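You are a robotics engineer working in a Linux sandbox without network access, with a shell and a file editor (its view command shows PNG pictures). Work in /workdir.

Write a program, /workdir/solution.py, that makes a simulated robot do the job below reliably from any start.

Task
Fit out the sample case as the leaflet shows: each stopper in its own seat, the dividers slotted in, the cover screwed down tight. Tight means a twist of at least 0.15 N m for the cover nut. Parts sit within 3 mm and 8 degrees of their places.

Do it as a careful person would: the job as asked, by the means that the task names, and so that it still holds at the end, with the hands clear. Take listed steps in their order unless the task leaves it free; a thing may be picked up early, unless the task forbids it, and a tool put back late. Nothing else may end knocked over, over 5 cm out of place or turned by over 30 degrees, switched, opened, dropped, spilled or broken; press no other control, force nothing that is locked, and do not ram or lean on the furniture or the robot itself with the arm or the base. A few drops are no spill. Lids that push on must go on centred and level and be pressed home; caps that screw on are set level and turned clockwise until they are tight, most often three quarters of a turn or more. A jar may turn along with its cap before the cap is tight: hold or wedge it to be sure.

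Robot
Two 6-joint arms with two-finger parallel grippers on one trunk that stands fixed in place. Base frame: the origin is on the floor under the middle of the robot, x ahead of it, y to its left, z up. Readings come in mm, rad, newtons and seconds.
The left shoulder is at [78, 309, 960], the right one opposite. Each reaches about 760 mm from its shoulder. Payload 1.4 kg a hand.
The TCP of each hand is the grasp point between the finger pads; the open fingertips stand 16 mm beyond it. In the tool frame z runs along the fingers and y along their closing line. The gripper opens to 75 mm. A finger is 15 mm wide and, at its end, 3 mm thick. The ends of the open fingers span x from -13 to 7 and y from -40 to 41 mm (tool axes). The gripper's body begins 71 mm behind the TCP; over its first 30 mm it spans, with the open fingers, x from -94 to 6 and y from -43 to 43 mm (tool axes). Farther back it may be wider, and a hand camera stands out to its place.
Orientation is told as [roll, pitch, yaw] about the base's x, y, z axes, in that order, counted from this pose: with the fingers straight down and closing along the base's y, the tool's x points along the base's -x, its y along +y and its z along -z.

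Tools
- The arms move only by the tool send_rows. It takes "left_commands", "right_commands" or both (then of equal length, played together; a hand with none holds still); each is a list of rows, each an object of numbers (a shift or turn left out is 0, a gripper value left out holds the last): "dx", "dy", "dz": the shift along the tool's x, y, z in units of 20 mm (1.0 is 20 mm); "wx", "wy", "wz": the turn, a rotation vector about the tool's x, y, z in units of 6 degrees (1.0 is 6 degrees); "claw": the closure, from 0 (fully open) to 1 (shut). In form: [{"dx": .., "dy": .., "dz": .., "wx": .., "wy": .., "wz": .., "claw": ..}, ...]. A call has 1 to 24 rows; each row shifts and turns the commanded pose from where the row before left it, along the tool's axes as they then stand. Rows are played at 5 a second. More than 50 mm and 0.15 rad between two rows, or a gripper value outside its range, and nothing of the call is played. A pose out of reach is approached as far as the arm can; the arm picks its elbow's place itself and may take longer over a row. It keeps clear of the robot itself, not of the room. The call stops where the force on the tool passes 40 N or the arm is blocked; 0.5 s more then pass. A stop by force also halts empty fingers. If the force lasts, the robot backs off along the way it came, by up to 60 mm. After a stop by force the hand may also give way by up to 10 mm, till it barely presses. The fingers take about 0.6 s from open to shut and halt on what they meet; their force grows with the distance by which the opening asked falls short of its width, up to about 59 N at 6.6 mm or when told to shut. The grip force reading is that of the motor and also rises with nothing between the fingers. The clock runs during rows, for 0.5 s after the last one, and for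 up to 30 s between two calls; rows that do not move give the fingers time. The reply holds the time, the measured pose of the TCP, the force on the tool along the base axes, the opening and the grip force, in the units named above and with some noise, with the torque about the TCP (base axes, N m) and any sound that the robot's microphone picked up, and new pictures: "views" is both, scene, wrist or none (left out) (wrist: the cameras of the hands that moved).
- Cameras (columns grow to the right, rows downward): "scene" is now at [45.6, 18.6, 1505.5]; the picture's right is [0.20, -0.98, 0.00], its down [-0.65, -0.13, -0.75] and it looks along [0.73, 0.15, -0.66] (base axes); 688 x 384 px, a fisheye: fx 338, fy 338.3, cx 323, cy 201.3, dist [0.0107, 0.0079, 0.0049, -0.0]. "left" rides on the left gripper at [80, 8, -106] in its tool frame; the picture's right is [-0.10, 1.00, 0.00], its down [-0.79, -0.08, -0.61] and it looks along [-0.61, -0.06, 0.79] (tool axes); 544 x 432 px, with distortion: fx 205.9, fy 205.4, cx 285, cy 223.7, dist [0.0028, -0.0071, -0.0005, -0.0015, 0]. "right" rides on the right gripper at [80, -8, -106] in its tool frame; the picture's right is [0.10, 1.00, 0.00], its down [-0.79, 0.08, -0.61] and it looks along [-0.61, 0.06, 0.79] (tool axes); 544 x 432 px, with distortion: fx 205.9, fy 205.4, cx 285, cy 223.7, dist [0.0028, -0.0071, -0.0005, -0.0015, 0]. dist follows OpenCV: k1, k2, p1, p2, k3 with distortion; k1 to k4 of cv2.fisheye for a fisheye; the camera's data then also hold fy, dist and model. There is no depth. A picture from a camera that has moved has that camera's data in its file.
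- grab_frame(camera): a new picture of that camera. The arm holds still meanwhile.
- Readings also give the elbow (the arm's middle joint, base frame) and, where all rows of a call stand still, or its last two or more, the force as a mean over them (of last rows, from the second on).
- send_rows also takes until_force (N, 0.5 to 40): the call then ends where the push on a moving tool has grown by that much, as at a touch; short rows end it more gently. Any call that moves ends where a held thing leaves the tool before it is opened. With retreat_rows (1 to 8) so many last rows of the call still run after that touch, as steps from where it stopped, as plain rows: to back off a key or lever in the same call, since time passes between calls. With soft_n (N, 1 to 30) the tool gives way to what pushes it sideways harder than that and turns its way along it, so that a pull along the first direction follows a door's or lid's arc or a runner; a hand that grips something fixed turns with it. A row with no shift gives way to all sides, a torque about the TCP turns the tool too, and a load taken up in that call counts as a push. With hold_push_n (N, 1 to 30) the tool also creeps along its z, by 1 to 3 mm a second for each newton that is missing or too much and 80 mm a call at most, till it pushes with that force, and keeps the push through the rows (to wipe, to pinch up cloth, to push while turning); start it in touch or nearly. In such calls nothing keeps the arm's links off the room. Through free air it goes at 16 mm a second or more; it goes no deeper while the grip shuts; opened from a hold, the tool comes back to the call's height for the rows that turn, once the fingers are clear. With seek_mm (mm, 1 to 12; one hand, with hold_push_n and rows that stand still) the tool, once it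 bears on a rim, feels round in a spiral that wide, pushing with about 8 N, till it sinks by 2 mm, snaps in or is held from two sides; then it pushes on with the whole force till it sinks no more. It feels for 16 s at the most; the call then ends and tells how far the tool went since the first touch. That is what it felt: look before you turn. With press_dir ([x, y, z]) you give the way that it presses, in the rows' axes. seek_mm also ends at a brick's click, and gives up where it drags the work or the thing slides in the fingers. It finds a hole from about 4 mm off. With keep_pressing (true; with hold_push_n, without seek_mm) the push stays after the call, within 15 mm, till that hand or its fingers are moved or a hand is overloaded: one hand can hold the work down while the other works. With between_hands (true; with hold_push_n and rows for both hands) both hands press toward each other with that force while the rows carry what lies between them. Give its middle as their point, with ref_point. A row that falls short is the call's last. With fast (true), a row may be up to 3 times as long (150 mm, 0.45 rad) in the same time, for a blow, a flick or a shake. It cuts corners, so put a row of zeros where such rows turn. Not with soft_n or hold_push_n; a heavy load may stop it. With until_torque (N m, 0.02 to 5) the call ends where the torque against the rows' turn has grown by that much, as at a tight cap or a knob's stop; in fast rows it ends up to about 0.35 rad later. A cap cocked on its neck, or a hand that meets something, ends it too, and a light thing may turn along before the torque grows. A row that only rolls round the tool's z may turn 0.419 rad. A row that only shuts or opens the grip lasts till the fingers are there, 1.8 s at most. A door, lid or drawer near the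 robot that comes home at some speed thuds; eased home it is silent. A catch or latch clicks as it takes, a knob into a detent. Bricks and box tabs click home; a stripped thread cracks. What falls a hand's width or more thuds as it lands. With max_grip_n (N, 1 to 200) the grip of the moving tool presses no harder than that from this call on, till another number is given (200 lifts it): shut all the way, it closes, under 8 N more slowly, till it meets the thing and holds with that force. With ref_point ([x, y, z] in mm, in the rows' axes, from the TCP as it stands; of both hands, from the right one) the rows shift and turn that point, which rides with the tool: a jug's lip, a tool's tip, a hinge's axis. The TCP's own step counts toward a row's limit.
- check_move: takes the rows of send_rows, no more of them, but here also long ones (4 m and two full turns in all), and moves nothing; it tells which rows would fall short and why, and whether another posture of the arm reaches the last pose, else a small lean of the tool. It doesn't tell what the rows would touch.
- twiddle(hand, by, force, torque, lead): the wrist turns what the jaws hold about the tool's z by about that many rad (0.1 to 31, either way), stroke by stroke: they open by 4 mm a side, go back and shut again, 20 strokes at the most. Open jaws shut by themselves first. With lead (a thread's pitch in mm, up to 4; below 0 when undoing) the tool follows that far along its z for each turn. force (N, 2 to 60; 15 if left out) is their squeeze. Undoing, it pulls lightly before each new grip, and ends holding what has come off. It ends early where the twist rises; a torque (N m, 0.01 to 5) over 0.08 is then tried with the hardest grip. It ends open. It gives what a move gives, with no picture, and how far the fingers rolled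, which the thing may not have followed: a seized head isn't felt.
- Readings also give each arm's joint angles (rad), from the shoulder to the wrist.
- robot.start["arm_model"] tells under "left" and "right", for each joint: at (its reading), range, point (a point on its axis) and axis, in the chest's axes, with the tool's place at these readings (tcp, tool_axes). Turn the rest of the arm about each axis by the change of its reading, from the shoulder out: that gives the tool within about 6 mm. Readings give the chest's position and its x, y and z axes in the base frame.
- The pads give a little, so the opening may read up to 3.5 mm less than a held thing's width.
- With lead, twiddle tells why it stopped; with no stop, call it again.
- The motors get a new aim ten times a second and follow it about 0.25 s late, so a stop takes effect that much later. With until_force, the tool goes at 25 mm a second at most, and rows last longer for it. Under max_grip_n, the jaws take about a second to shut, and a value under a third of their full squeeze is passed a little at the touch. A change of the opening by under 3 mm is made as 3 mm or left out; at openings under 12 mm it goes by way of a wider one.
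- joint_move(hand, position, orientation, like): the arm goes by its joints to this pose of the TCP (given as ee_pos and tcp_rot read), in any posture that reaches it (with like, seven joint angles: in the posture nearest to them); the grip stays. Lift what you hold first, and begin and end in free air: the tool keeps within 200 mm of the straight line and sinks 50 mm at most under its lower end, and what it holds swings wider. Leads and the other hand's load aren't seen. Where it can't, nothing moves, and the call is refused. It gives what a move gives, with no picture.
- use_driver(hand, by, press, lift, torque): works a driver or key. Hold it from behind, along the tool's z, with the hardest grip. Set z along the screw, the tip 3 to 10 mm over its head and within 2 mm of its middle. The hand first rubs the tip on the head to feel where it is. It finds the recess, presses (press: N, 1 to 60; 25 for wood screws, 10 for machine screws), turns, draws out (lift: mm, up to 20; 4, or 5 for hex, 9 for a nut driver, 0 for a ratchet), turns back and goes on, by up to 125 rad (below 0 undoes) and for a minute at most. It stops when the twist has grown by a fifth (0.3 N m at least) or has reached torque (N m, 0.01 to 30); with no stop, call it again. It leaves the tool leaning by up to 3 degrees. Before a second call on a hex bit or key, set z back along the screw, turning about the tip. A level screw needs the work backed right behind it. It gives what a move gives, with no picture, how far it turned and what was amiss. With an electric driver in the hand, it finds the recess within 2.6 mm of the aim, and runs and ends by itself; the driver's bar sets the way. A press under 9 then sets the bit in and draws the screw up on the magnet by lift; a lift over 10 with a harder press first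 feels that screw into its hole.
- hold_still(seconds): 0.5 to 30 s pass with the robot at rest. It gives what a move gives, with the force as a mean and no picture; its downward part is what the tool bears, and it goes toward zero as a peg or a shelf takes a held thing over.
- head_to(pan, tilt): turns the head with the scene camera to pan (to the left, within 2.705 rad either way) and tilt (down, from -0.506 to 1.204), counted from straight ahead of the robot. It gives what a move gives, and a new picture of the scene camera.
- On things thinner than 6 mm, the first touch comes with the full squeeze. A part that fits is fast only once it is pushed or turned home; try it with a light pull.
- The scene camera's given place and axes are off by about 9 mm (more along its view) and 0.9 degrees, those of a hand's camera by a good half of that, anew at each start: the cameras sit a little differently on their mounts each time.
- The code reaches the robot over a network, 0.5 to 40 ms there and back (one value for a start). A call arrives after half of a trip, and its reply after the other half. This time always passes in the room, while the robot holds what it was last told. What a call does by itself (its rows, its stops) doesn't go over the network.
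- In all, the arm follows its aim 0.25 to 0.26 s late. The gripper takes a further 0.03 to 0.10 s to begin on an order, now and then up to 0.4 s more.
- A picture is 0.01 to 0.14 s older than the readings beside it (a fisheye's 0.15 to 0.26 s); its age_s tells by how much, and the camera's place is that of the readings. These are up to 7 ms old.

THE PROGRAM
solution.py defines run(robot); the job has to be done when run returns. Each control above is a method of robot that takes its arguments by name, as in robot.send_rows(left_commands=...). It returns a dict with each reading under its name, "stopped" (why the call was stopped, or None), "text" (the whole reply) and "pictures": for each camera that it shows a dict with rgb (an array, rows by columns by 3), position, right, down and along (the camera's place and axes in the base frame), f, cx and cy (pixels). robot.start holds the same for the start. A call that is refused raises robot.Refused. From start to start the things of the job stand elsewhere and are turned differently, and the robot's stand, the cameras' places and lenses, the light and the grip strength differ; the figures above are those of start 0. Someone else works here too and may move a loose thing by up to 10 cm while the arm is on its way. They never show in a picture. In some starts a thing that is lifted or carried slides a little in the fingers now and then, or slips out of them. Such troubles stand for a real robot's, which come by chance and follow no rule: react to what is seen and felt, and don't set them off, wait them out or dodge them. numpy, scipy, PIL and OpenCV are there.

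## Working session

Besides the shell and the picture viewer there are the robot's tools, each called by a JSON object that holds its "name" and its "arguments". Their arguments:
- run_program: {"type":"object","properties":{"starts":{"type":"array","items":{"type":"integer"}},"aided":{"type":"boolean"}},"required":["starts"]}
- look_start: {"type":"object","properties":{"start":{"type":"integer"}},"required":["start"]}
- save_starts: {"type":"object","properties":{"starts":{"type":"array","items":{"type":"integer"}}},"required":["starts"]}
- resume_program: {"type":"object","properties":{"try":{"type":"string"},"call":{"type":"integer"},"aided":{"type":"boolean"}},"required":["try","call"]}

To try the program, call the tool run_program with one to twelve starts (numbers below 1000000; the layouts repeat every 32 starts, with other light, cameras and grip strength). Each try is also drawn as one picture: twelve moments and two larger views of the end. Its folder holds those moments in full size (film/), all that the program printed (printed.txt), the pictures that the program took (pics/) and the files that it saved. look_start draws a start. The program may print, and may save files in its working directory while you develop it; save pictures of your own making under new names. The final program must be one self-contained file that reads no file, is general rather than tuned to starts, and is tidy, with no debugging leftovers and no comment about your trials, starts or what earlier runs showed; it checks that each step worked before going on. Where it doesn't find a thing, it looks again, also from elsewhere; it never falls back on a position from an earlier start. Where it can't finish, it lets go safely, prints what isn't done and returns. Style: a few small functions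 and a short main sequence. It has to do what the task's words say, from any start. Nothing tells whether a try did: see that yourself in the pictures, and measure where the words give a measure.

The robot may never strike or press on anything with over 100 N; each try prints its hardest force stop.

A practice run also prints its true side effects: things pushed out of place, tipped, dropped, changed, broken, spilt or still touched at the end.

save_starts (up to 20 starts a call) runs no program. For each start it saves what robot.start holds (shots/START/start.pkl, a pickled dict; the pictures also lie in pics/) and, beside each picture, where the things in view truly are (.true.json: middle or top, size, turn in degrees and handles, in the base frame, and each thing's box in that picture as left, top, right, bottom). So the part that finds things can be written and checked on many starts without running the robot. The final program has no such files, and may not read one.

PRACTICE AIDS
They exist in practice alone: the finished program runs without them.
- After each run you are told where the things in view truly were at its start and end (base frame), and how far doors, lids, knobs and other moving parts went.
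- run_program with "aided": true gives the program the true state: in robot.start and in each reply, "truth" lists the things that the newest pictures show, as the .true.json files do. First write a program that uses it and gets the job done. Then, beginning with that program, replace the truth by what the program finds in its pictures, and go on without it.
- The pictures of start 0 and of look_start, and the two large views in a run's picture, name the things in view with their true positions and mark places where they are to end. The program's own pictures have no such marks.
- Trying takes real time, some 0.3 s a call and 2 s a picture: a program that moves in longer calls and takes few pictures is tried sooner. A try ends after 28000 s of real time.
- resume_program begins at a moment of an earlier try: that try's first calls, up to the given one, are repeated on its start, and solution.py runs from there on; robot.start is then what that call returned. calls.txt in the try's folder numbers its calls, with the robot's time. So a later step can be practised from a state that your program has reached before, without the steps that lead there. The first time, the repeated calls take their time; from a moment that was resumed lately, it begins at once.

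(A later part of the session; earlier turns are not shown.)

```bash
cd /workdir && cat src/20_vision.py src/30_models.py
```

```text
# ---------------------------------------------------------------- seeing
# Things are unions of convex bodies. Their outlines are fitted to the colour edges of a picture.

COLOURS = dict(table=(196, 180, 142), wood=(105, 58, 38), felt=(28, 56, 38), slot=(55, 30, 20), brass=(170, 120, 35),
               board=(56, 55, 60), cork=(190, 135, 85), pale=(200, 160, 110), brown=(135, 80, 45),
               black=(26, 24, 24), ply=(195, 148, 88), steel=(105, 98, 92), hand=(62, 60, 60),
               glass=(180, 175, 150), haze=(118, 116, 108), other=(90, 80, 70))
NAMES = list(COLOURS)


def tone(rgb):
    """Brightness and two hues, in which shading counts for little."""
    return np.log(np.asarray(rgb, np.float32) + 10) @ np.float32([[0.12, 0.8, 0.3], [0.12, -0.8, 0.3], [0.12, 0, -0.6]])


TONES = tone([COLOURS[name] for name in NAMES])


class Body:
    def __init__(self, points, colour, trust=1.0):
        hull = ConvexHull(points)
        self.corners, self.colour, self.trust = hull.points[hull.vertices], NAMES.index(colour), trust
        self.middle = (self.corners.min(0) + self.corners.max(0)) / 2
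        self.radius = norm(self.corners - self.middle, axis=1).max()
        self.planes = np.unique(hull.equations.round(6), axis=0)
        pairs = [(i, j, np.delete(hull.simplices[i], k)) for i, row in enumerate(hull.neighbors)
                 for k, j in enumerate(row) if i < j and hull.equations[i, :3] @ hull.equations[j, :3] < 0.99999]
        self.faces = hull.equations[[(i, j) for i, j, _ in pairs]]
        self.edges = hull.points[[ends for _, _, ends in pairs]]

    def outline(self, eye):
        facing = self.faces[..., :3] @ eye + self.faces[..., 3] > 0
        return self.edges[facing[:, 0] != facing[:, 1]]

    def hit(self, eye, rays):
        """How far each ray goes before it meets the body."""
        far = np.full(len(rays), np.inf)
        to = self.middle - eye
        near = np.flatnonzero(to @ to - (rays @ to) ** 2 < self.radius ** 2)
        slope = rays[near] @ self.planes[:, :3].T + 1e-12
        cross = -(self.planes[:, :3] @ eye + self.planes[:, 3]) / slope
        enter, leave = np.where(slope < 0, cross, 0).max(1), np.where(slope > 0, cross, np.inf).min(1)
        far[near] = np.where(enter < leave, enter, np.inf)
        return far


class Thing:
    """A rigid thing. It may ride on another one, its base: a stopper on the tray, a nut in the hand."""

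    def __init__(self, name, bodies, **traits):
        self.name, self.bodies, self.base, self.local = name, bodies, None, np.eye(4)
        self.seen, self.match, self.round, self.astray, self.play, self.home, self.axis = 0.0, 0.0, False, False, None, None, UP
        self.__dict__.update(traits)
        self.spin = traits.get("axis", UP * self.round)     # the turn that doesn't show

    pose = property(lambda self: self.base.pose @ self.local if self.base else self.local)
    place = property(lambda self: self.pose[:3, 3])
    yaw = property(lambda self: heading(self.pose[:3, 0]))
    corners = property(lambda self: np.vstack([body.corners for body in self.bodies]))
    middle = property(lambda self: (self.corners.min(0) + self.corners.max(0)) / 2)
    centre = property(lambda self: put(self.pose, self.middle))

    def at(self, pose):
        self.local = inv(self.base.pose) @ pose if self.base else pose
        return self

    def on(self, base, local=None, play=None):
        """Lets the thing ride on a base; play is the spread of its pose there, if it sits loosely."""
        pose = self.pose if local is None else base.pose @ local
        self.base, self.play = base, play
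        return self.at(pose)

    def rides(self, other):
        return self is other or bool(self.base) and self.base.rides(other)

    def doubt(self, mm):
        """The spread of a shift by that much over its base, and of a turn that moves its outline as far.
        A thing that has gone astray may also lie askew on something."""
        yaw = 0 if self.round else min(np.degrees(mm / norm(self.corners[:, :2], axis=1).max()), 4)
        return spread(mm - mm * np.abs(self.pose[2, :3]), mm * (1 - self.spin)) if self.astray else on_table(mm, yaw)

    def resting(self, R):
        """The pose in which it stands on the ground with its middle over the origin, if it is turned so."""
        return frame((*-(R @ self.middle)[:2], -(self.corners @ R[2]).min()), R)

    def gap(self, points):
        """About how near the points come to the thing; below 0 if one is inside."""
        local, corners = put(inv(self.pose), points), self.corners
        local = local[np.all((local > corners.min(0) - 30) & (local < corners.max(0) + 30), 1)]
        return min((local @ b.planes[:, :3].T + b.planes[:, 3]).max(1).min(initial=30) for b in self.bodies)


class View:
    """A picture, and the pose of its camera."""

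    def __init__(self, picture, pose=None):
        self.data, self.rgb = picture, picture["rgb"].astype(np.float32)
        axes = np.transpose([picture[k] for k in ("right", "down", "along")])
        self.pose = frame(picture["position"], turn(angle(axes))) if pose is None else pose
        self.tones = cv2.GaussianBlur(tone(self.rgb), (0, 0), 0.7)
        if picture["model"] == "fisheye":       # the head's camera is the paler one
            self.tones *= np.float32([1.2, 1.65, 1.65])

    eye = property(lambda self: self.pose[:3, 3])
    parts = property(lambda self: [self])

    def pixels(self, points):
        c, (k1, k2, k3, k4, *_) = put(inv(self.pose), points), self.data["dist"]
        x, y = np.moveaxis(c[..., :2] / np.maximum(c[..., 2:], 1.0), -1, 0)
        r2 = np.clip(x * x + y * y, 1e-12, 5)
        if self.data["model"] == "fisheye":
            t = np.arctan(np.sqrt(r2))
            k = t * (1 + k1 * t ** 2 + k2 * t ** 4 + k3 * t ** 6 + k4 * t ** 8) / np.sqrt(r2)
            x, y = x * k, y * k
        else:
            k = 1 + k1 * r2 + k2 * r2 ** 2
            x, y = x * k + 2 * k3 * x * y + k4 * (r2 + 2 * x * x), y * k + k3 * (r2 + 2 * y * y) + 2 * k4 * x * y
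        return np.stack([self.data["f"] * x + self.data["cx"], self.data["fy"] * y + self.data["cy"]], -1)

    def sample(self, image, uv):
        uv = uv.astype(np.float32)
        return cv2.remap(image, uv[..., 0], uv[..., 1], cv2.INTER_CUBIC, borderMode=cv2.BORDER_REPLICATE)

    def cast(self, things, points):
        """For the ray to each point: the number of the first body met, and its distance."""
        rays = points - self.eye
        rays /= norm(rays, axis=1)[:, None]
        far = np.array([body.hit(put(inv(t.pose), self.eye), rays @ t.pose[:3, :3])
                        for t in things for body in t.bodies])
        return np.where(np.isfinite(far.min(0)), far.argmin(0), -1), far.min(0)

    def colours(self, things, points):
        """What is expected in the direction of each point."""
        palette = np.array([body.colour for t in things for body in t.bodies] + [NAMES.index("other")])
        return palette[self.cast(things, points.reshape(-1, 3))[0]].reshape(points.shape[:-1])

    def shows(self, points):
        uv, size = self.pixels(points), np.array(self.rgb.shape[1::-1])
        return np.all((uv > 4) & (uv < size - 5), -1) & (put(inv(self.pose), points)[..., 2] > 20)

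    def outlines(self, things, wanted, gap=3.0):
        """Points on the visible outlines of the wanted things, with what is expected at either side."""
        eye, f, found = self.eye, self.data["f"], []
        bodies = [(t, body) for t in things for body in t.bodies]
        for number, (thing, body) in enumerate(bodies):
            if thing in wanted and body.trust:
                ends = put(thing.pose, body.outline(put(inv(thing.pose), eye)))
                depth = norm(ends - eye, axis=2)[..., None]
                rays = (ends - eye) / depth
                length = np.r_[0, np.cumsum(norm(rays[:, 1] - rays[:, 0], axis=1))] * f
                at = np.arange(gap / 2, length[-1], gap)
                edge = np.searchsorted(length, at) - 1
                share = ((at - length[edge]) / np.diff(length)[edge])[:, None]
                weights = np.stack([1 - share, share], 1) / depth[edge]
                points = (ends[edge] * weights).sum(1) / weights.sum(1)
                out = np.cross(points - eye, ends[edge, 1] - ends[edge, 0])
                out *= (np.sign(out @ (eye - put(thing.pose, body.middle))) / norm(out, axis=1))[:, None]
                found.append(np.c_[points, out, np.full(len(at), number)])
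        found = np.vstack(found)
        found = found[self.shows(found[:, :3])]
        points, out, number = found[:, :3], found[:, 3:6], found[:, 6].astype(int)
        far = norm(points - eye, axis=1)
        nudge = out * (far / f)[:, None]
        first, depth = self.cast(things, np.vstack([points + k * nudge for k in (-0.2, -1.2, 0.4, 1.8)]))
        first, depth = first.reshape(4, -1), depth.reshape(4, -1)
        colours = np.array([body.colour for _, body in bodies] + [NAMES.index("other")])[first]
        good = (first[0] == number) & (colours[1] == colours[0]) & (colours[2] == colours[3]) \
            & (colours[2] != colours[0]) & (depth[2:].min(0) > far - 0.04 * far)
        owners = np.array([wanted.index(t) if t in wanted else -1 for t, _ in bodies])
        trust = np.array([body.trust for _, body in bodies])
        return points[good], out[good], owners[number[good]], trust[number[good]], colours[0, good], colours[2, good]

    def edges(self, points, out, inside, outside, reach):
        """How like the expected edge the picture is, at each whole pixel across the outline.
        Shade and sheen can turn an edge's brightness round, so any edge counts a little unless its hues speak against it."""
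        uv = self.pixels(points)
        along = self.pixels(points + np.cross(out, points - self.eye) * 0.002) - uv
        along /= norm(along, axis=1)[:, None]
        normal = along[:, ::-1] * [1, -1]
        normal *= np.sign(((self.pixels(points + 0.3 * out) - uv) * normal).sum(1))[:, None]
        line = uv[:, None] + normal[:, None] * np.arange(-reach - 1, reach + 2)[:, None]
        tones = np.mean([self.sample(self.tones, line + k * along[:, None]) for k in (-1.5, 0, 1.5)], 0)
        change, wanted = tones[:, 2:] - tones[:, :-2], (TONES[outside] - TONES[inside])[:, None]
        size, step = norm(wanted, axis=2), norm(change, axis=2)
        rise = np.maximum((change * wanted).sum(2) / size, 0) ** 2 / (step + 1e-3)
        against = np.minimum((change * wanted)[..., 1:].sum(2) / (norm(wanted[..., 1:], axis=2) + 0.1), 0)
        return uv, normal, np.maximum(peaks(rise / (0.3 * size + 0.02)), 0.4 * peaks(np.maximum(step + 1.5 * against, 0) / 0.06))

    def sharpen(self, uv, normal, offset):
        """The edge near each offset, to a fraction of a pixel."""
        steps = np.arange(-2.5, 2.6, 0.5)
        rgb = self.sample(self.rgb, uv[:, None] + normal[:, None] * (offset[:, None] + steps)[..., None])
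        slope = np.einsum("nlc,nc->nl", rgb[:, 2:] - rgb[:, :-2], rgb[:, -2] - rgb[:, 1])
        weight = np.maximum(slope - 0.5 * slope.max(1)[:, None], 0) + 1e-6
        return offset + weight @ steps[1:-1] / weight.sum(1)


class Views(View):
    """Several pictures side by side, to be fitted as one. Its points are those of its latest outlines."""

    def __init__(self, views):
        self.views, self.pose, self.counts = views, views[0].pose, []
        self.rgb, self.tones = np.hstack([v.rgb for v in views]), np.hstack([v.tones for v in views])

    eye = property(lambda self: np.repeat([v.eye for v in self.views], self.counts, 0))
    parts = property(lambda self: self.views)

    def outlines(self, things, wanted, gap=3.0):
        found = [view.outlines(things, wanted, gap) for view in self.views]
        self.counts = [len(points) for points, *_ in found]
        return [np.concatenate(column) for column in zip(*found)]

    def pixels(self, points):
        shares = zip(self.views, np.split(points, np.cumsum(self.counts)))
        return np.vstack([view.pixels(own) + (k * view.rgb.shape[1], 0) for k, (view, own) in enumerate(shares)])


def peaks(rows):
    """Near 1 where a row has a local maximum above 1."""
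    highest = np.maximum(rows, np.maximum(np.roll(rows, 1, 1), np.roll(rows, -1, 1)))
    return np.tanh(rows ** 2) * (rows / (highest + 1e-6)) ** 3


def twist(v):
    return frame(v[:3], turn(v[3:]))


def spread(mm, degrees):
    return np.r_[np.broadcast_to(mm, 3), np.radians(np.broadcast_to(degrees, 3))]


def on_table(mm, degrees):
    return spread((mm, mm, 0), (0, 0, degrees))


def fit(view, things, loose, wanted=None, hand=None, sway=np.zeros(6)):
    """Moves the loose things ({thing: spread}), and sways the camera along with its hand,
    until the outlines of the wanted things lie on the picture's edges. Tells what share of them does."""
    wanted = list(wanted or loose)
    scale = np.concatenate([sway] + list(loose.values()))
    free, pivot = np.flatnonzero(scale), frame((hand or view).pose[:3, 3])
    camera, grip, starts = view.pose, hand and hand.pose, [thing.local for thing in loose]

    def apply(x):
        v = np.zeros(len(scale))
        v[free] = x * scale[free]
        shift = pivot @ twist(v[:6]) @ inv(pivot)
        view.pose = shift @ camera
        if hand:
            hand.at(shift @ grip)
        for thing, start, own in zip(loose, starts, v[6:].reshape(-1, 6)):
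            thing.local = start @ twist(own)

    def slopes(points, out, owner, uv, normal):
        pull = out * (((view.pixels(points + 0.1 * out) - uv) * normal).sum(1) / 0.1)[:, None]
        movers = [(pivot, -1.0 * np.array([not t.rides(hand) for t in wanted]))]
        movers += [(thing.pose, np.array([t.rides(thing) for t in wanted])) for thing in loose]
        parts = [np.c_[pull @ T[:3, :3], np.cross(points - T[:3, 3], pull) @ T[:3, :3]] * follows[owner, None]
                 for T, follows in movers]
        return (np.hstack(parts) * scale)[:, free]

    x, rng = np.zeros(len(free)), np.random.default_rng(0)
    for stage in range(4):
        points, out, owner, trust, inside, outside = view.outlines(things, wanted, 3.0 if stage else 4.0)
        if len(points) < 6:
            apply(0 * x)
            for thing in wanted:
                thing.seen = thing.match = 0.0
            return 0.0
        uv, normal, _ = view.edges(points, out, inside, outside, 0)
        J = slopes(points, out, owner, uv, normal)
        doubt = max(np.percentile(norm(J, axis=1), 80) / (1, 3.5, 99, 99)[stage], 1.0)
        reach = int(min(2.5 * doubt + 3, 60))
        score = view.edges(points, out, inside, outside, reach)[2]
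        if stage < 2:
            x = x + search(score * trust[:, None], J, x, doubt, 1 / (1, 3.5)[stage], rng)
        else:
            close = score * np.exp(-(np.arange(-reach, reach + 1) / 2.5) ** 2)
            offset, weight = view.sharpen(uv, normal, close.argmax(1) - reach), close.max(1) * trust
            step = np.zeros(len(x))
            for width in (2.0, 1.2, 0.8, 0.6, 0.6):
                w = weight / (1 + ((offset - J @ step) / width) ** 2) ** 2
                info = (J.T * w) @ J + np.eye(len(x))
                step = np.linalg.solve(info, (J.T * w) @ offset - x)
            x = x + step
        apply(x)
    hits = (close.max(1) > 0.25) & (np.abs(offset - J @ step) < 1.2)
    for k, thing in enumerate(wanted):
        thing.seen = trust[owner == k].sum()
        thing.match = (trust * hits)[owner == k].sum() / (thing.seen + 3)
    telling = np.abs(J) / np.abs(J).max(0).clip(1e-9) * trust[:, None]
    weakest = ((hits @ telling + 0.5) / (telling.sum(0) + 1)).min()
    log("      m %.2f w %.2f" % (hits @ trust / (trust.sum() + 3), weakest))  # DEV
    return (hits @ trust / (trust.sum() + 3) + weakest) / 2


def search(score, J, x, doubt, width, rng):
    """The step that puts most outline points on edges: tries many, then narrows down around the best."""
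    reach, rows = score.shape[1] // 2, np.arange(len(score))
    best = np.zeros((1, len(x)))
    for blur in np.geomspace(max(doubt / 3, 0.8), 0.8, 6):
        soft = np.tanh(gaussian_filter1d(score, blur, axis=1, mode="constant") * blur * 2)
        soft[:, [0, -1]] = 0
        if len(best) == 1:
            tries = rng.normal(size=(1500, len(x))) * 1.2 * width
        else:
            shape = np.linalg.cholesky(inv(J.T @ J / len(J) / blur ** 2 * len(x) / 2 + np.eye(len(x)) * 4 / width ** 2))
            tries = np.repeat(best, 50, 0) + rng.normal(size=(50 * len(best), len(x))) @ shape.T
        tries = np.vstack([best, tries])
        at = np.clip(np.rint(tries @ J.T).astype(int) + reach, 0, 2 * reach)
        worth = soft[rows, at].sum(1) - (0.5 + 0.002 * len(rows)) * ((x + tries) ** 2).sum(1)
        best = tries[np.argsort(-worth)[:12]]
    return best[0]


def grid(centre, half, step, z):
    xs, ys = (c + np.arange(-(h // step), h // step + 1) * step for c, h in zip(centre, np.broadcast_to(half, 2)))
    return np.stack(np.broadcast_arrays(xs[:, None], ys[None], z), -1)


def likeness(view, things, points):
    """How like each known colour the picture is at the points, the light being judged by the table;
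    what colour is expected there, and how well that explains the picture."""
    near = lambda off: np.float32(1 / (1 + ((off / 0.13) ** 2).sum(-1)))
    table = grid((600, 0), (200, 560), 12, TABLE)
    table = table[view.shows(table) & (view.colours(things, table) == NAMES.index("table"))]
    tint = np.median(view.sample(view.tones, view.pixels(table[None]))[0], 0) - TONES[0] if len(table) else 0
    tones, expected = view.sample(view.tones, view.pixels(points)) - tint, view.colours(things, points)
    usual = np.array([np.median(tones[expected == k], 0) if k in expected else own for k, own in enumerate(TONES)])
    return near(tones[..., None, :] - TONES), expected, np.maximum(near(tones - TONES[expected]), near(tones - usual[expected]))


def gains(view, things, thing, poses, patch, area):
    """How much better a thing, with what rides on it, explains the colours: for each pose, shifted all over the area."""
    parts, others = [t for t in things if t.rides(thing)], [t for t in things if not t.rides(thing)]
    like, behind, explained = likeness(view, others, area)
    open_ = np.float32(view.shows(area) & (behind != NAMES.index("hand")))
    mean = lambda image, mask: cv2.matchTemplate(image * open_, np.float32(mask / mask.sum()), cv2.TM_CCORR)
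    scores, before = [], thing.local
    for pose in poses:
        thing.at(pose)
        labels = view.colours(parts, patch)
        inside = ~np.isin(labels, (NAMES.index("other"), NAMES.index("glass")))
        rim = cv2.dilate(np.uint8(inside), np.ones((7, 7))) > cv2.dilate(np.uint8(inside), np.ones((3, 3)))
        gain = sum(mean(like[..., k] - explained, labels == k) * np.mean(labels[inside] == k) for k in set(labels[inside]))
        scores.append(gain + 0.5 * mean(explained - 0.6, rim))
    thing.local = before
    return scores


def spot(view, things, thing, centre, half, stances, z=TABLE, count=1):
    """The places in an area at which a thing best explains the colours: for each, its poses with their gains, the best first."""
    size = max(norm(put(inv(thing.pose) @ t.pose, t.corners), axis=1).max() for t in things if t.rides(thing)) + 30
    step, poses = min(size / 22, 5.0), [flat(*centre[:2], z) @ stance for stance in stances]
    patch, area = grid(centre, size, step, z), grid(centre, np.add(half, size), step, z)
    scores, found = np.mean([gains(part, things, thing, poses, patch, area) for part in view.parts], 0), []
    places = area[len(patch) // 2:, len(patch) // 2:][:scores.shape[1], :scores.shape[2]].reshape(-1, 3)
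    scores = scores.reshape(len(poses), -1)
    for _ in range(count):
        near = np.flatnonzero(norm(places - places[scores.max(0).argmax()], axis=1) < 24)
        own = [(row.max(), flat(*places[near[row.argmax()]]) @ stance) for row, stance in zip(scores[:, near], stances)]
        found.append(sorted(own, key=lambda option: -option[0]))
        scores[:, near] = -1
    return found


# ---------------------------------------------------------------- what the things are like (mm)
# A thing's origin is the middle of its foot. The case's x is its short axis; a divider's x is its normal.
# A stopper or a nut is round about its axis, and its last body is the one to be gripped.

FLOOR, WALL, STUD_TOP, BOARD, SHEET = 8.4, 46.4, 60.3, 8.0, 3.0
RING, BOX = 4.0, 10.0       # the heights of the seats' rims
PITCH, TIGHT = 0.8, 0.15    # the studs' thread, and the twist that a nut must have (N m)
STUDS = [(x, y) for y in (158, -158) for x in (55, -55)]
SLOTS = (90, 30, -30, -90)
RACK_PLACES = (-54, -18, 18, 54)


def block(xs, ys, zs, colour, bevel=0.2, trust=1.0):
    corners = np.array([(x, y, z) for x in xs for y in ys for z in zs], float)
    inward = -np.sign(corners - corners.mean(0)) * bevel
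    return Body(np.vstack([corners + inward * keep for keep in 1 - np.eye(3)]), colour, trust)


def drum(foot, top, zs, colour, pose=np.eye(4), trust=1.0, bevel=0.9, sides=24):
    """A cylinder or cone about z, from its diameters."""
    profile = [(foot / 2 - bevel, zs[0]), (foot / 2, zs[0] + bevel), (top / 2, zs[1] - bevel), (top / 2 - bevel, zs[1])]
    around = np.arange(sides) * 2 * np.pi / sides
    return Body(put(pose, [(r * np.cos(a), r * np.sin(a), z) for r, z in profile for a in around]), colour, trust)


def make_table():
    return Thing("table", [block((340, 1000), (-600, 600), (TABLE - 30, TABLE), "table", trust=0)])


def make_tray():
    return Thing("tray", [block((-69.5, 69.5), (-124.3, 124.3), (0, BOARD), "board", 0.7)])


def make_case(stoppers):
    bodies = [block((-78, 78), (-166, 166), (0, FLOOR - 0.1), "wood", 1.1),
              block((-68, 68), (-148, 148), (2, FLOOR), "felt", 0.01, 0)]
    for s in (-1, 1):
        bodies += [block((s * 72, s * 78), (-166, 166), (FLOOR - 2, WALL), "wood", 0.6),
                   block((-78, 78), (s * 152, s * 166), (FLOOR - 2, WALL), "wood", 0.6),
                   block((s * 68, s * 73), (-152, 152), (FLOOR - 0.3, WALL), "wood"),
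                   block((-72, 72), (s * 148, s * 153), (FLOOR - 0.3, WALL), "wood"),
                   block((-2.4, 2.4), (s * 147.9, s * 149), (FLOOR, WALL - 3), "slot", 0.01, 0.5)]
        bodies += [block((s * 67.9, s * 69), (y - 2.4, y + 2.4), (FLOOR, WALL - 3), "slot", 0.01, 0.5) for y in SLOTS]
    for stopper in stoppers:
        (x, y, _), rim = stopper.corners.max(0) + 3.5, (FLOOR - 1, FLOOR + (RING if stopper.round else BOX))
        body = drum(2 * x, 2 * x, rim, "felt", bevel=0.1) if stopper.round else block((-x, x), (-y, y), rim, "felt")
        bodies.append(Body(body.corners + stopper.seat[:3, 3] - FLOOR * UP, "felt", 0))
    return Thing("case", bodies)


def make_stud():
    return Thing("stud", [drum(4.8, 4.8, (-1, STUD_TOP - WALL), "brass", sides=12)], round=True)


def lying_cork(name, length, width, colour, home, seat):
    body = drum(width, width, (-length / 2, length / 2), colour, frame((0, 0, width / 2), turn((0, np.pi / 2, 0))))
    return Thing(name, [body], width=width, hold=width / 2 - 4, axis=np.eye(3)[0],
                 home=flat(-36, home, BOARD), seat=flat(-35, seat, FLOOR))


def upright_stopper(name, foot, top, height, home, seat, head=0, colour="cork"):
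    bodies = [drum(foot, foot, (0, head), colour), drum(top, top, (head - 1, height), "pale")] if head else \
        [drum(foot, top, (0, height), colour)]
    return Thing(name, bodies, width=top if head else (foot + top) / 2, hold=max(head + 3.5, height - 18), round=True,
                 home=flat(36, home, BOARD), seat=flat(35, seat, FLOOR))


def make_stoppers():
    """In the leaflet's order: the lying corks, then the upright stoppers."""
    return [lying_cork("long wine cork", 53.8, 25, "pale", -51, 120),
            lying_cork("natural wine cork", 44.8, 24, "cork", 102, 60),
            lying_cork("fat sparkling cork", 47.8, 30, "cork", -102, 0),
            lying_cork("dark granule cork", 43.6, 23, "brown", 51, -60),
            lying_cork("short wine cork", 32.8, 22, "cork", 0, -120),
            upright_stopper("plastic-top stopper", 28.5, 19.5, 31.5, 0, 120, 12.2, "black"),
            upright_stopper("wood-top stopper", 33.6, 19.5, 33.7, -102, 60, 14.4, "wood"),
            upright_stopper("jar bung", 40, 35.7, 25.4, 102, 0),
            upright_stopper("metal-top stopper", 30.5, 19.5, 32.6, 51, -60, 13.4, "brass"),
            upright_stopper("tapered flask cork", 22, 18.3, 33.1, -51, -120)]


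def make_rack(name, half, clip, places):
    clips = [block((x + s * 2.5, x + s * 8.3), (y - 8, y + 8), (BOARD - 1, 19.7), "black", 0.7)
             for x in places for s in (-1, 1) for y in (-clip, clip)]
    return Thing(name, [block((-half[0], half[0]), (-half[1], half[1]), (0, BOARD), "steel", 0.7)] + clips,
                 clips=np.array(list(product(places, (-clip, clip), [0]))))


def make_long_divider():
    ends = [-151.5] + [y + s * 2.4 for y in SLOTS[::-1] for s in (-1, 1)] + [151.5]
    bodies = [block((-2, 2), ys, (0, 37), "ply") for ys in zip(ends[::2], ends[1::2])]
    return Thing("long divider", bodies + [block((-2, 2), (-151.5, 151.5), (0, 18.5), "ply")],
                 width=4, half=151.5, hold=112, notches=np.array(list(product([0], SLOTS, (23, 28, 33)))))


def make_short_divider():
    bodies = [block((-2, 2), (s * 2.4, s * 71.5), (0, 37), "ply") for s in (-1, 1)]
    return Thing("short divider", bodies + [block((-2, 2), (-71.5, 71.5), (18.5, 37), "ply")],
                 width=4, half=71.5, hold=40, notches=np.array(list(product([0], [0], (4, 9, 14)))))


def make_cover(colour="glass"):
    return Thing("cover", [block((-8, 8), (-30, 30), (SHEET, 25.1), "wood", 3),
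                           block((-78, 78), (-166.2, 166.2), (0, SHEET), colour)], width=16, seat=flat(0, 0, WALL))


def make_nut():
    hole = drum(6.6, 6.6, (-0.02, 11.02), "slot", trust=0.5, bevel=0.01, sides=12)
    return Thing("cover nut", [hole, drum(14, 14, (0, 4), "brass", trust=0), drum(25.3, 25.3, (2.8, 11), "brass", bevel=0.7)],
                 width=25.3, round=True)


def stances(thing):
    """The ways in which a stopper, a nut or a divider can come to lie."""
    side, over = turn((0, np.pi / 2, 0)), turn((0, np.pi, 0))
    around = lambda R, yaws: [T[:3, :3] @ R for T in turns(yaws)]
    if thing.round:
        ways = [np.eye(3), over] + around(side, range(0, 360, 30))
    elif thing.spin.any():
        ways = [side] + around(np.eye(3), range(-90, 90, 18))
    else:
        ways = [R for tilt in (-0.7, 0, 0.7, np.pi / 2) for R in around(turn((0, tilt, 0)), range(-90, 90, 10))]
    return [thing.resting(R) for R in ways]


FINGER = [(16, -5.2, 0, 2.8), (2.5, -18.9, 0.3, 5.2), (-10.2, -28, 0.6, 7.5), (-45, -65, 4, 21.8), (-62, -80, 3, 27)]


@cache
def hand_bodies(opening):
    """FINGER gives sections along the tool's z: the far edge's x, and the y of the inner and the outer face."""
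    bodies = [Body([(x, s * (y + opening / 2), z) for z, far, *ys in FINGER[a:b] for x in (5.5, far) for y in ys], "hand", trust)
              for s in (-1, 1) for a, b, trust in ((0, 3, 1), (2, 4, 1), (3, 5, 0))]
    return bodies + [block((-94, 9), (-62, 62), (-120, -57), "hand", trust=0)]


@cache
def hand_points(opening):
    """Points all over the fingers, the palm and the camera's housing."""
    zs = np.r_[16:-20:-3, -20:-63:-7]
    far, inner, outer = (np.interp(-zs, [-row[0] for row in FINGER], [row[k] for row in FINGER]) for k in (1, 2, 3))
    points = [np.c_[5.5 + (far - 5.5) * share, s * (y + opening / 2), zs]
              for share in (0, 0.33, 0.67, 1) for y in (inner, outer) for s in (-1, 1)]
    palm = [(x, y, z) for x in (-94, -40, 9) for y in (-55, 0, 55) for z in (-62, -100)]
    return np.vstack(points + [palm, np.array(list(np.ndindex(2, 2, 2))) * [34, 54, 34] + [68, -27, -130]])
```

```bash
cd /workdir && cat src/40_motion.py src/50_bench.py
```

```text
# ---------------------------------------------------------------- moving an arm with soft, sticky joints

LAG = np.array([4.5, 21, 14, 11, 9, 8]) / 1000      # how far a sliding joint trails its command
BIAS = np.array([0, -2, -2, -2, 0, 0]) / 1000       # the command that leaves a joint unloaded
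STICK = np.array([10, 27, 17, 13, 10, 12]) / 1000   # the short pulse that just makes a joint slip
STIFFNESS = np.array([80, 80, 80, 10, 10, 10]) * 1000.0
CLEAR = TABLE + 115                                 # the height at which a hand passes over everything


class Arm(Linkage):
    """The hand is truly at drift @ fk(q + offsets) @ tip, and its camera at hand @ eye."""

    def __init__(self, robot, side):
        super().__init__(side)
        self.robot, self.hand = robot, Thing("hand", [])
        self.offsets, self.tip, self.drift = np.zeros(6), np.eye(4), np.eye(4)
        self.stick, self.q, self.backlash = np.array([STICK, STICK]), np.zeros(6), np.zeros(6)
        self.read(robot.start)
        self.eye = inv(self.reading) @ View(robot.start["pictures"][side]).pose
        self.sync()

    pose = property(lambda self: self.hand.pose)

    def true(self, q):
        return self.drift @ self.fk(q + self.backlash + self.offsets) @ self.tip

    def solve(self, T):
        return self.ik(inv(self.drift) @ T @ inv(self.tip)) - self.offsets - self.backlash

    def room(self, T):
        return self.slack(self.solve(T))

    def facing(self, p, lean, roll=0.0):
        return tool(p, heading(p - self.base), lean, self.sign * roll)

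    def over(self, p, lean=0, roll=0.0, ahead=0.0):
        """The hand at p, or that far behind it, leaning outward by at least that much and by as much as it takes to reach."""
        poses = [self.facing(p, more, roll) @ frame((0, 0, -ahead)) for more in range(lean, 58, 2)]
        return next((T for T in poses if self.room(T) > 0.2), poses[-1])

    def lifted(self, T, mm):
        """The pose raised by the shoulder alone, which takes no more reach."""
        return self.true(self.solve(T) - [0, mm / norm(T[:2, 3] - self.base[:2]), 0, 0, 0, 0])

    def above(self, T, mm):
        """The pose raised straight up, if that is within reach."""
        return max(moved(T, mm * UP), self.lifted(T, mm), key=lambda P: min(self.room(P), 0.15))

    def read(self, reply):
        R = Rotation.from_euler("xyz", reply[self.side + "_tcp_rot"]).as_matrix() @ DOWN
        self.reading, self.opening = frame(reply[self.side + "_ee_pos"], R), reply[self.side + "_grip_width"]
        before, self.q, self.reply = self.q, self.ik(self.reading), reply
        self.backlash[0] = np.clip(self.backlash[0] + before[0] - self.q[0], -0.0025, 0.0025)
        self.hand.at(self.true(self.q)).bodies = hand_bodies(round(self.opening, 1))

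    def view(self):
        return View(self.robot.grab_frame(camera=self.side)["pictures"][self.side], self.pose @ self.eye)

    def sync(self):
        """Makes the commanded pose known, by commanding the present one outright."""
        self.aim = self.reading
        rpy = Rotation.from_matrix(self.aim[:3, :3] @ DOWN).as_euler("xyz")
        with suppress(self.robot.Refused):
            self.read(self.robot.joint_move(hand=self.side, position=self.aim[:3, 3].tolist(), orientation=rpy.tolist()))

    def send(self, rows, **options):
        for k in range(0, len(rows), 24):
            self.read(self.robot.send_rows(**{self.side + "_commands": rows[k:k + 24]}, **options))
            if self.reply["stopped"]:
                why = self.reply["stopped"]
                self.sync()
                raise Trouble(f"the {self.side} arm was stopped: {why}")

    def play(self, commands, **options):
        """Plays joint commands, one a row."""
        rows = []
        for q in commands:
            start, goal = self.aim, self.fk(np.clip(q, LOW - 0.05, HIGH + 0.03))
            whole = inv(start) @ goal
            n = int(max(norm(whole[:3, 3]) / 48, norm(angle(whole)) / 0.14)) + 1
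            for k in range(n):
                pose = between(start, goal, (k + 1) / n)
                step, self.aim = inv(self.aim) @ pose, pose
                values = np.r_[step[:3, 3] / 20, np.degrees(angle(step)) / 6].tolist()
                rows.append(dict(zip(("dx", "dy", "dz", "wx", "wy", "wz"), values)))
        self.send(rows, **options)

    def jaws(self, opening, force=200):
        self.send([{"claw": float(np.clip(1 - opening / 75, 0, 1))}], max_grip_n=force)

    def follow(self, path, push=0.0, **options):
        """Follows joint angles, commanding ahead by what friction holds back, and pushing down with that force."""
        way = np.clip(np.diff(np.vstack([self.q, path]), axis=0) / 0.004, -1, 1)
        commands = list(path + BIAS + way * LAG - [self.jacobian(q)[2] * push / STIFFNESS for q in path])
        self.play(commands + commands[-1:], **options)

    def line(self, goals, step):
        path, start = [], self.pose
        for goal in goals:
            whole = inv(start) @ goal
            n = int(max(norm(whole[:3, 3]), 300 * norm(angle(whole))) / step) + 1
            path += [self.solve(between(start, goal, (k + 1) / n)) for k in range(n)]
            start = goal

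    def glide(self, *goals, step=15.0, **options):
        path = self.line(goals, step)
        if min(map(self.slack, path)) < -0.03:
            raise Trouble(f"the {self.side} arm can't reach {goals[-1][:3, 3].round()}")
        self.follow(path, **options)
        if norm((self.pose - goals[-1])[:3, 3]) > 50:
            raise Trouble(f"the {self.side} arm is held up")

    def raised(self, T, z):
        """The pose lifted to at least that height, and leant outward and drawn in if it takes that."""
        T, outward = moved(T, UP * max(z - T[2, 3], 0)), flat(0, 0, 0, heading(T[:3, 3] - self.base))
        poses = [frame(T[:3, 3] - 100 * lean * outward[:3, 0], turn(-lean * outward[:3, 1]) @ T[:3, :3])
                 for lean in np.arange(0, 0.4, 0.02)]
        return next((P for P in poses if self.room(P) > 0.02), T)

    def travel(self, goal, clear=CLEAR, step=35.0):
        """Goes up, across and down."""
        self.drift = np.eye(4)
        self.sync()
        across = start, end = self.raised(self.pose, clear), self.raised(goal, clear)
        if min(map(self.slack, self.line(across, step))) < 0:
            across = [self.raised(self.true(q), clear) for q in np.linspace(self.solve(start), self.solve(end), 12)]
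        self.glide(*across, goal, step=step)

    def rest(self, x=300):
        goal = self.facing(np.array([x, -480 * self.sign, 950]), 10)
        if norm(goal[:3, 3] - self.pose[:3, 3]) > 40:
            self.travel(goal, CLEAR + 50)

    def landing(self, goal, marks, joints):
        """Where the marks (points that ride with the hand) would land if only these joints moved:
        the joint angles, the sideways miss in mm and the tilt in degrees."""
        q = self.q.copy()
        for _ in range(4):
            T = self.true(q)
            J = np.array([self.jacobian(q + self.offsets, p) for p in put(T, marks)])
            miss, tilt = put(goal, marks) - put(T, marks), angle(goal @ inv(T))
            rows = np.vstack([*J[:, :2], *0.2 * J[:, 2:3], 30 * J[:, 2].mean(0), 15 * J[0, 3:]])
            wants = np.r_[miss[:, :2].ravel(), 0.2 * miss[:, 2], 30 * miss[:, 2].mean(), 15 * tilt]
            q[joints] += np.linalg.lstsq(rows[:, joints], wants)[0]
        return q, norm(miss[:, :2], axis=1).max(), np.degrees(norm(tilt))

    def nudge(self, change):
        """Moves joints a little by a short pulse, and learns how much of it their friction takes."""
        start, way, size = self.q, np.sign(change), np.abs(change)
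        side = (way > 0).astype(int), range(6)
        pulse = start + BIAS + way * (self.stick[side] + size + np.minimum(size * [0.6, 0, 0.2, 0.6, 0.6, 0.6], 0.007))
        self.play([pulse, pulse, start + BIAS + change])
        short = way * np.clip(start + change - self.q, -0.006, 0.006)
        self.stick[side] = np.clip(self.stick[side] + 0.5 * short, 0.4 * STICK, 2 * STICK)
        log("    nudge", change * 1000, (self.q - start) * 1000)  # DEV

    def height(self, goal, marks):
        return (put(self.pose, marks) - put(goal, marks))[:, 2].mean()

    def poise(self, goal, marks, within, above=0.0, tilt=1.2):
        """Sets the hand that far above the goal, such that lowering the shoulder alone lands the marks on it."""
        play = max(within, 1.2) + 0.25 * above
        levers = np.array([500, 500, 500, 240, 170, 44 + norm(marks, axis=1).max()])
        lowest = np.inf
        for count in range(16):
            _, miss, lean = self.landing(goal, marks, [1])
            lowest = min(lowest, self.height(goal, marks))
            log("   poise %.2f %.2f h %.1f" % (miss, lean, self.height(goal, marks)))  # DEV
            if miss < within and lean < 1.5 * tilt and abs(self.height(goal, marks) - above) < play:
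                return True
            if count > 5 and lowest > above + play + 5:
                break
            q, miss, lean = self.landing(goal, marks, [1, 3, 4, 5])
            if miss > 0.6 * within or lean > tilt:
                q = self.solve(goal)
            change = q - self.q - [0, above / norm(goal[:2, 3] - self.base[:2]), 0, 0, 0, 0]
            self.nudge(change * (np.abs(change) * levers > [0.7, 0.7 * play, 2, 0.4 * within, 0.3 * within, 0.3 * within]))
        self.stick = np.array([STICK, STICK])
        return False

    def lower(self, goal, marks, beyond=0.0):
        """Lowers the shoulder alone to that far beyond the goal. Tells how high above the goal the marks stay."""
        q, start = self.landing(moved(goal, -beyond * UP), marks, [1])[0], self.q
        steps = int(abs(q[1] - start[1]) / 0.008) + 1
        way = np.sign(q - start) * (LAG + STICK) / 2
        self.play([start + (q - start) * min(k / steps, 1) + way + BIAS for k in range(1, steps + 2)])
        return self.height(goal, marks)

    def press(self, force, point):
        """Bears down on what lies under the point."""
        load = self.jacobian(self.q + self.offsets, point)[2] * -force / STIFFNESS
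        push = self.q + BIAS + [0, LAG[1], 0, 0, 0, 0]
        self.play([push + load * share for share in (0.3, 0.7, 1, 1)])

    def relax(self):
        self.play([self.q + BIAS])


# ---------------------------------------------------------------- knowing where things are

FAIR, GOOD, FINE = 0.42, 0.55, 0.74                 # how well an outline matches
SWAY = spread((0, 0, 1.5), (0.3, 0.3, 0))           # how far a calibrated hand may be off in height and tilt
STEADY = np.zeros(6)
IN_CLIPS = spread((0.1, 2, 0), (0, 2, 0))           # how a divider sits in its rack


class Bench:
    """The robot, and what it knows of the things on the table."""

    def __init__(self, robot):
        self.robot, self.left, self.right = robot, Arm(robot, "left"), Arm(robot, "right")
        self.arms = self.left, self.right
        self.table, self.tray, self.cover = make_table(), make_tray(), make_cover()
        self.long_rack = make_rack("long rack", (18, 70), 60, (0,))
        self.short_rack = make_rack("short rack", (72, 55), 45, RACK_PLACES)
        self.stoppers = [t.on(self.tray, t.home) for t in make_stoppers()]
        self.case = make_case(self.stoppers)
        self.long_divider = make_long_divider().on(self.long_rack, flat(0, 0, BOARD), IN_CLIPS)
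        self.short_dividers = [make_short_divider().on(self.short_rack, flat(x, 0, BOARD), IN_CLIPS) for x in RACK_PLACES]
        self.studs = [make_stud().on(self.case, flat(x, y, WALL)) for x, y in STUDS]
        self.nuts = [make_nut() for _ in STUDS]
        self.small_things, self.dividers = self.stoppers + self.nuts, [self.long_divider, *self.short_dividers]
        self.parts, self.racks = self.small_things + self.dividers, (self.long_rack, self.short_rack)
        self.things, self.sights, self.scene_pose = [], [], None

    def group(self, thing):
        return [t for t in self.things if t.rides(thing)]

    def in_view(self, arm):
        return self.things + [self.left.hand, self.right.hand] if arm else self.things

    def plays(self, base):
        return {t: t.play for t in self.group(base) if t.play is not None}

    def other(self, arm):
        return self.left if arm is self.right else self.right

    def nearest(self, place):
        return min((arm for arm in self.arms if not self.held(arm)), key=lambda arm: norm(place[:2] - arm.base[:2]))

    def held(self, arm):
        return next((t for t in self.things if t.base is arm.hand), None)

    def holder(self, thing):
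        return next((arm for arm in self.arms if thing.base is arm.hand), None)

    def scene(self):
        for arm in self.arms:
            arm.rest(440 if self.held(arm) else 300)
        return View(self.robot.grab_frame(camera="scene")["pictures"]["scene"], self.scene_pose)

    def align(self, view, arm, loose, wanted=None, sway=SWAY, starts=(None,), widths=(1, 3), good=GOOD, enough=FINE):
        """Fits the loose things to the picture, from several starts and ever more widely until it matches well.
        Keeps the best fit and tells its match, if that is good enough."""
        things = self.in_view(arm)
        wanted = wanted or [t for t in self.things if any(map(t.rides, loose))]
        state = lambda: (view.pose, [(t.local, t.seen, t.match) for t in things])

        def restore(camera, rest):
            view.pose = camera
            for thing, own in zip(things, rest):
                thing.local, thing.seen, thing.match = own

        before = state()
        best, kept = good, None
        for start, width in product(starts, widths):
            restore(*before)
            if start is not None:
                next(iter(loose)).at(start)
            match = fit(view, things, {t: s * width for t, s in loose.items()}, wanted, arm and arm.hand, sway)
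            show(view, things, wanted, match)  # DEV
            if match > best:
                best, kept = match, state()
            if match > max(enough, good):
                break
        if best < 0.62: restore(*before); dump(self, view, arm, loose, wanted, sway)  # DEV
        restore(*kept or before)
        if arm:
            arm.drift = arm.pose @ inv(arm.true(arm.q)) @ arm.drift
        return best if kept else 0

    def search(self, view, arm, thing, centre, half, yaws, z=TABLE, sway=SWAY, good=GOOD):
        """Looks for a thing in an area of a picture."""
        found = [best for best, *_ in spot(view, self.in_view(arm), thing, centre, half, turns(yaws), z, count=3)]
        log("  spot", thing.name, np.array([gain for gain, _ in found]))  # DEV
        return self.align(view, arm, {thing: thing.doubt(4)}, sway=sway, starts=[pose for _, pose in found], good=good)

    def close_view(self, place):
        """Pictures of a place from three sides, by the nearest free hand."""
        arm, views = self.nearest(place), []
        self.other(arm).rest()
        arm.jaws(75)
        for roll in (-85, 0, 85):
            pose = arm.raised(arm.over(np.array([*place[:2], CLEAR]), 4, roll) @ frame((30, 0, 0)), 0)
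            if arm.room(pose) > 0:
                arm.travel(pose)
                views.append(arm.view())
        return Views(views or [self.scene()])

    def find(self, thing, centre, half, yaws, scene):
        """Looks for a thing on the table: from the head, and if need be from a hand."""
        if not (self.search(scene, None, thing, centre, half, yaws, sway=STEADY, good=FAIR if thing is self.case else 0.5)
                or self.search(self.close_view(np.array(centre)), None, thing, centre, half, yaws, sway=STEADY)):
            raise Trouble(f"the {thing.name} isn't to be seen")

    def clearance(self, thing):
        """How high a thing is above what lies under its middle. A divider may lean, and counts from the table."""
        drops = [body.hit(put(inv(t.pose), thing.centre), -t.pose[2:3, :3])[0]
                 for t in (self.case, self.tray, self.cover) for body in t.bodies if body.trust and thing not in self.dividers]
        return put(thing.pose, thing.corners)[:, 2].min() - max(thing.centre[2] - min(drops, default=np.inf), TABLE)

    def pick_out(self, view, thing, place):
        """The best match for a part near a place, however it lies, and its pose."""
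        near = lambda t: np.all(np.abs(put(inv(t.pose), place)[:2]) < t.corners[:, :2].max(0) + thing.corners.max() + 40)
        bases = list(filter(near, (self.case, self.tray, *self.racks)))
        for base in bases:
            self.align(view, None, {base: base.doubt(3)} | self.plays(base), sway=STEADY, good=FAIR)
        others, best = [t.centre for t in self.parts if t is not thing], (0, None)
        found = [options for z in (0, 10, 24, 46)[:1 + 3 * len(bases)]
                 for options in spot(view, self.things, thing, place, 80, stances(thing), TABLE + z, count=3)]
        for options in sorted(found, key=lambda options: -options[0][0])[:6]:
            starts = [T for rank, (gain, T) in enumerate(options) if gain > -0.1 and (rank < 4 or abs(T[2, :3] @ thing.spin) > 0.5)]
            seen = self.align(view, None, {thing: spread(4, 9 - 9 * thing.spin)}, sway=STEADY, starts=starts, widths=[1], enough=1)
            log("  gain", options[0][0], seen, thing.place, thing.pose[:3, :3] @ thing.axis) if seen else None  # DEV
            if seen > best[0] and thing.seen > 25 and self.clearance(thing) > -6 and norm(others - thing.centre, axis=1).min() > 12:
                best = seen, thing.pose
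            if best[0] > 0.8:
                break
        return best

    def tell_edge(self, view, plate):
        """Tells from its notches which way round a divider lies."""
        def contrast(part, pose):
            points = put(pose, plate.notches + np.outer((-6, 0, 6), (0, 1, 0))[:, None])
            before, notch, behind = part.sample(part.tones, part.pixels(points))
            return np.minimum(norm(notch - before, axis=1), norm(notch - behind, axis=1)) @ part.shows(points[1])

        plate.at(max(plate.pose, plate.pose @ frame(2 * plate.middle, DOWN), key=lambda T: sum(contrast(part, T) for part in view.parts)))

    def tell_side(self, view, nut):
        """Tells from the height of its dark hole which side of a nut is up."""
        over = frame(2 * nut.bodies[-1].middle, DOWN)
        pose, heights = nut.pose if nut.pose[2, 2] > 0 else nut.pose @ over, []
        bore = np.arange(5, 20, 0.25)[:, None, None] * UP + [2 * T[:3, 0] for T in turns(range(0, 360, 45))]
        for part in view.parts:
            self.align(part, None, {nut.at(pose): spread(3, 0)}, sway=STEADY)
            heights.append(bore[part.sample(part.tones, part.pixels(put(nut.pose, bore)))[..., 0].mean(1).argmin(), 0, 2])
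        nut.at(pose @ over if np.median(heights) > 11.6 else pose)

    def find_part(self, thing, scene):
        """Looks closely for a part: wherever the head sees its like, and where it was. Gives the pictures."""
        last, best = thing.on(None).place.copy(), (0, None, None)
        hints = [top for top, *_ in spot(scene, self.things, thing, (590, 0), (240, 590), stances(thing), TABLE + 4, count=4)]
        hints = sorted(((gain - norm(T[:3, 3] - last) / 2000, *put(T, thing.middle)) for gain, T in hints), reverse=True)
        log("  hints", *np.array(hints)[:, :3])  # DEV
        thing.astray = True
        for place in np.insert(np.array(hints)[:, 1:], int(hints[0][0] > 0.1), last, 0):
            view = self.close_view(place)
            best = max(best, (*self.pick_out(view, thing, place), view), key=lambda sight: sight[0])
            if best[0] > 0.65:
                break
        seen, pose, view = best
        thing.at(pose if seen else flat(*last))
        if not seen:
            raise Trouble(f"the {thing.name} isn't to be seen")
        if thing in self.dividers:
            self.tell_edge(view, thing)
        if thing in self.nuts and abs(pose[2, 2]) > 0.7:
            self.tell_side(view, thing)
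        if self.clearance(thing) < 3:
            thing.at(moved(thing.pose, -self.clearance(thing) * UP))
        return view

    def look_again(self, *things):
        """Finds things anew that may have been moved or dropped, and what they may have knocked aside."""
        scene = self.scene()
        for thing in things:
            if thing in self.small_things and thing.base not in self.studs or thing in self.dividers and not thing.base:
                view = self.find_part(thing, scene)
                near = lambda t: 0 < norm(t.place - thing.place) < thing.corners.max() + 50 and t.base not in self.studs
                for neighbour in filter(near, self.nuts if self.cover.base else self.small_things):
                    if not self.align(view, None, {neighbour: neighbour.doubt(2)}, sway=STEADY, widths=[1], good=FAIR):
                        with suppress(Trouble):
                            self.find_part(neighbour, scene)
            elif not thing.base:
                self.find(thing, thing.place, 130, thing.yaw + np.arange(-45, 46, 5), scene)
            log("  again", thing.name, thing.place, thing.yaw)  # DEV

    def observe_held(self, arm, thing, view=None):
        """Corrects a thing's place in the fingers, where it can slide and tip between the pads."""
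        across = np.abs(thing.local[1, :3])
        slip = spread(1.2 - across, 0.3 + across * min(60 / np.abs(thing.corners).max(), 2))
        slip[5] *= not thing.round
        return self.align(view or arm.view(), arm, {thing: slip}, sway=STEADY, widths=(1, 3, 8), good=FAIR)

    def observe_across(self, helper, plate):
        """Corrects a held divider's place within its own plane, as the other hand sees it against the case."""
        view = helper.view()
        self.align(view, helper, {}, self.group(self.case), spread(2, 0.4), good=FAIR)
        return self.align(view, helper, {plate: spread((0, 1.5, 1.5), (1.2, 0, 0))}, sway=STEADY, good=FAIR)

    def observe(self, arm, thing, mm=2.0, view=None):
        """Corrects a thing's place, as this arm sees it now, along with what it rides on. Tells by how much."""
        view, before, whole = view or arm.view(), thing.pose, thing.base or thing
        if thing.astray:        # it has been seen from three sides, while this picture may show little of it
            if not (self.align(view, arm, {thing: thing.doubt(mm)}, sway=STEADY, widths=[1]) and thing.seen > 15):
                thing.at(before)
            return norm(thing.place - before[:3, 3])
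        seen = self.align(view, arm, {whole: whole.doubt(mm)}, good=0.2)
        if seen < GOOD and whole not in self.small_things:
            around = whole.place, 40, whole.yaw + np.arange(-12, 13, 4)
            seen = self.search(view, arm, whole, *around, good=seen + 0.05) or seen
        if plays := self.plays(whole):
            seen = self.align(view, arm, {whole: whole.doubt(1.5)} | plays, good=FAIR) or seen
        elif seen and thing is not whole:
            seen = self.align(view, arm, {thing: thing.doubt(1)}, sway=STEADY)
        if seen < (GOOD if thing in self.small_things else FAIR):
            raise Trouble(f"the {thing.name} isn't where it was")
        return norm(thing.place - before[:3, 3])

    def gap(self, T, opening, beside):
        """How near the hand in that pose comes to the things beside one."""
        points = put(T, hand_points(round(opening)))
        return min(t.gap(points) for t in self.things if not (t.rides(beside) or self.holder(t)))

    def ease(self, arm, T, opening, beside):
        """How much room a hand pose leaves the joints, and the fingers among the other things."""
        room = min(arm.room(T), arm.room(moved(T, 30 * UP)))
        return room - 99 if room < 0.03 else min(20 * room, 7) + np.interp(self.gap(T, opening, beside), (-15, 0, 5), (-45, 0, 5))

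    def roomiest(self, arm, poses, opening, beside):
        return max(poses, key=lambda T: self.ease(arm, T, opening, beside))

    def calibrate(self):
        """Looks at the case from many sides to learn where the hands and their cameras truly are."""
        self.sights = []
        for arm in self.arms:
            arm.jaws(40)
            eyes = []
            for x, y, z, lean, roll in POSTS:
                arm.travel(arm.over(self.case.place + [x, -y * arm.sign, z], lean, roll))
                view, case = arm.view(), self.case.pose
                sway = spread((0, 0, 8), (2, 2, 0)) / (1 + len(eyes)) ** 0.5
                if self.search(view, arm, self.case, self.case.place, 50, self.case.yaw + np.arange(-9, 10, 3), sway=sway):
                    sight, held = inv(self.case.pose) @ view.pose, arm.pose
                    fit(view, self.in_view(arm), {arm.hand: spread(6 / (1 + len(eyes)), 0.4)})
                    if arm.hand.match > GOOD:
                        eye = inv(arm.pose) @ view.pose
                        eyes.append(np.r_[eye[:3, 3], angle(eye)])
                        arm.eye = twist(np.median(eyes, 0))
                    self.sights.append((arm, arm.q + arm.backlash, sight))
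                    self.case.at(case)
                    scatter = self.adjust()
            if len(eyes) < 3 or scatter > 2:
                raise Trouble(f"the {arm.side} hand's camera doesn't see the case and the fingers steadily")
            log(arm.side, "eyes", len(eyes), np.std(eyes, 0) * [1, 1, 1, 57, 57, 57])  # DEV
            arm.rest()

    def adjust(self):
        """Sets the joint offsets and the case's place so that they explain all sights of the case. Tells how well."""
        start = self.case.pose

        def misses(x):
            self.case.at(start @ flat(20 * x[0], 20 * x[1], 0, 3 * x[2]))
            for arm, own in zip(self.arms, x[3:].reshape(2, 12)):
                arm.offsets, arm.tip, arm.drift = own[:6] * 0.025, twist(own[6:] * spread(1.5, 0.4)), np.eye(4)
            errors = [inv(arm.true(q - arm.backlash)) @ self.case.pose @ sight @ inv(arm.eye) for arm, q, sight in self.sights]
            errors = np.array([np.r_[E[:3, 3], 250 * angle(E)] for E in errors]).ravel()
            return np.r_[errors / (1 + (errors / 4) ** 2) ** 0.25, x]

        left = misses(least_squares(misses, np.zeros(27), ftol=1e-4).x)[:-27]
        if len(self.sights) % 8 == 0: log("  adjust", left.reshape(-1, 6).std(0), left.std(), self.case.place, self.case.yaw)  # DEV
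        return left.std()

    def survey(self):
        """Finds the case, calibrates all three cameras on it, and then finds the rest."""
        self.things, self.scene_pose = [self.table, self.case, *self.studs], None
        self.robot.head_to(pan=0, tilt=0.9)
        self.find(self.case, (585, 0), 160, range(-30, 31, 3), self.scene())
        self.calibrate()
        view, case = self.scene(), self.case.pose
        self.search(view, None, self.case, self.case.place, 50, self.case.yaw + np.arange(-6, 7, 3), sway=STEADY, good=0.3)
        view.pose = case @ inv(self.case.pose) @ view.pose
        self.case.at(case)
        if not self.align(view, None, {}, [self.case], spread(8, (0.7, 0.7, 1)), good=FAIR):
            raise Trouble("the case isn't to be seen")
        self.scene_pose = view.pose
        for things, *area in [([self.tray, *self.stoppers], (505, -345), 140, range(-40, 41, 4)),
                              ([self.short_rack, *self.short_dividers], (715, -310), 140, range(-60, 61, 6)),
                              ([self.long_rack, self.long_divider], (725, -20), (120, 180), range(-30, 31, 3)),
                              ([self.cover], (625, 315), 150, range(50, 131, 5)),
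                              *(([nut], (470, 0), (110, 240), [0]) for nut in self.nuts)]:
            self.things += things
            self.find(things[0], *area, view)
        for nut, pose in zip(self.nuts, sorted((nut.pose for nut in self.nuts), key=lambda T: -T[1, 3])):
            nut.at(pose)
        self.case.home, self.cover.home = self.case.pose, self.cover.pose


POSTS = [(-60, 130, 170, 20, 0), (-20, 90, 125, 28, 0), (-30, 120, 120, 14, 95), (-40, 50, 115, 22, -95),
         (-140, 60, 120, 0, 0), (-120, 130, 115, 0, -60), (-10, 0, 115, 38, 30), (-110, -50, 120, 20, -30)]
```

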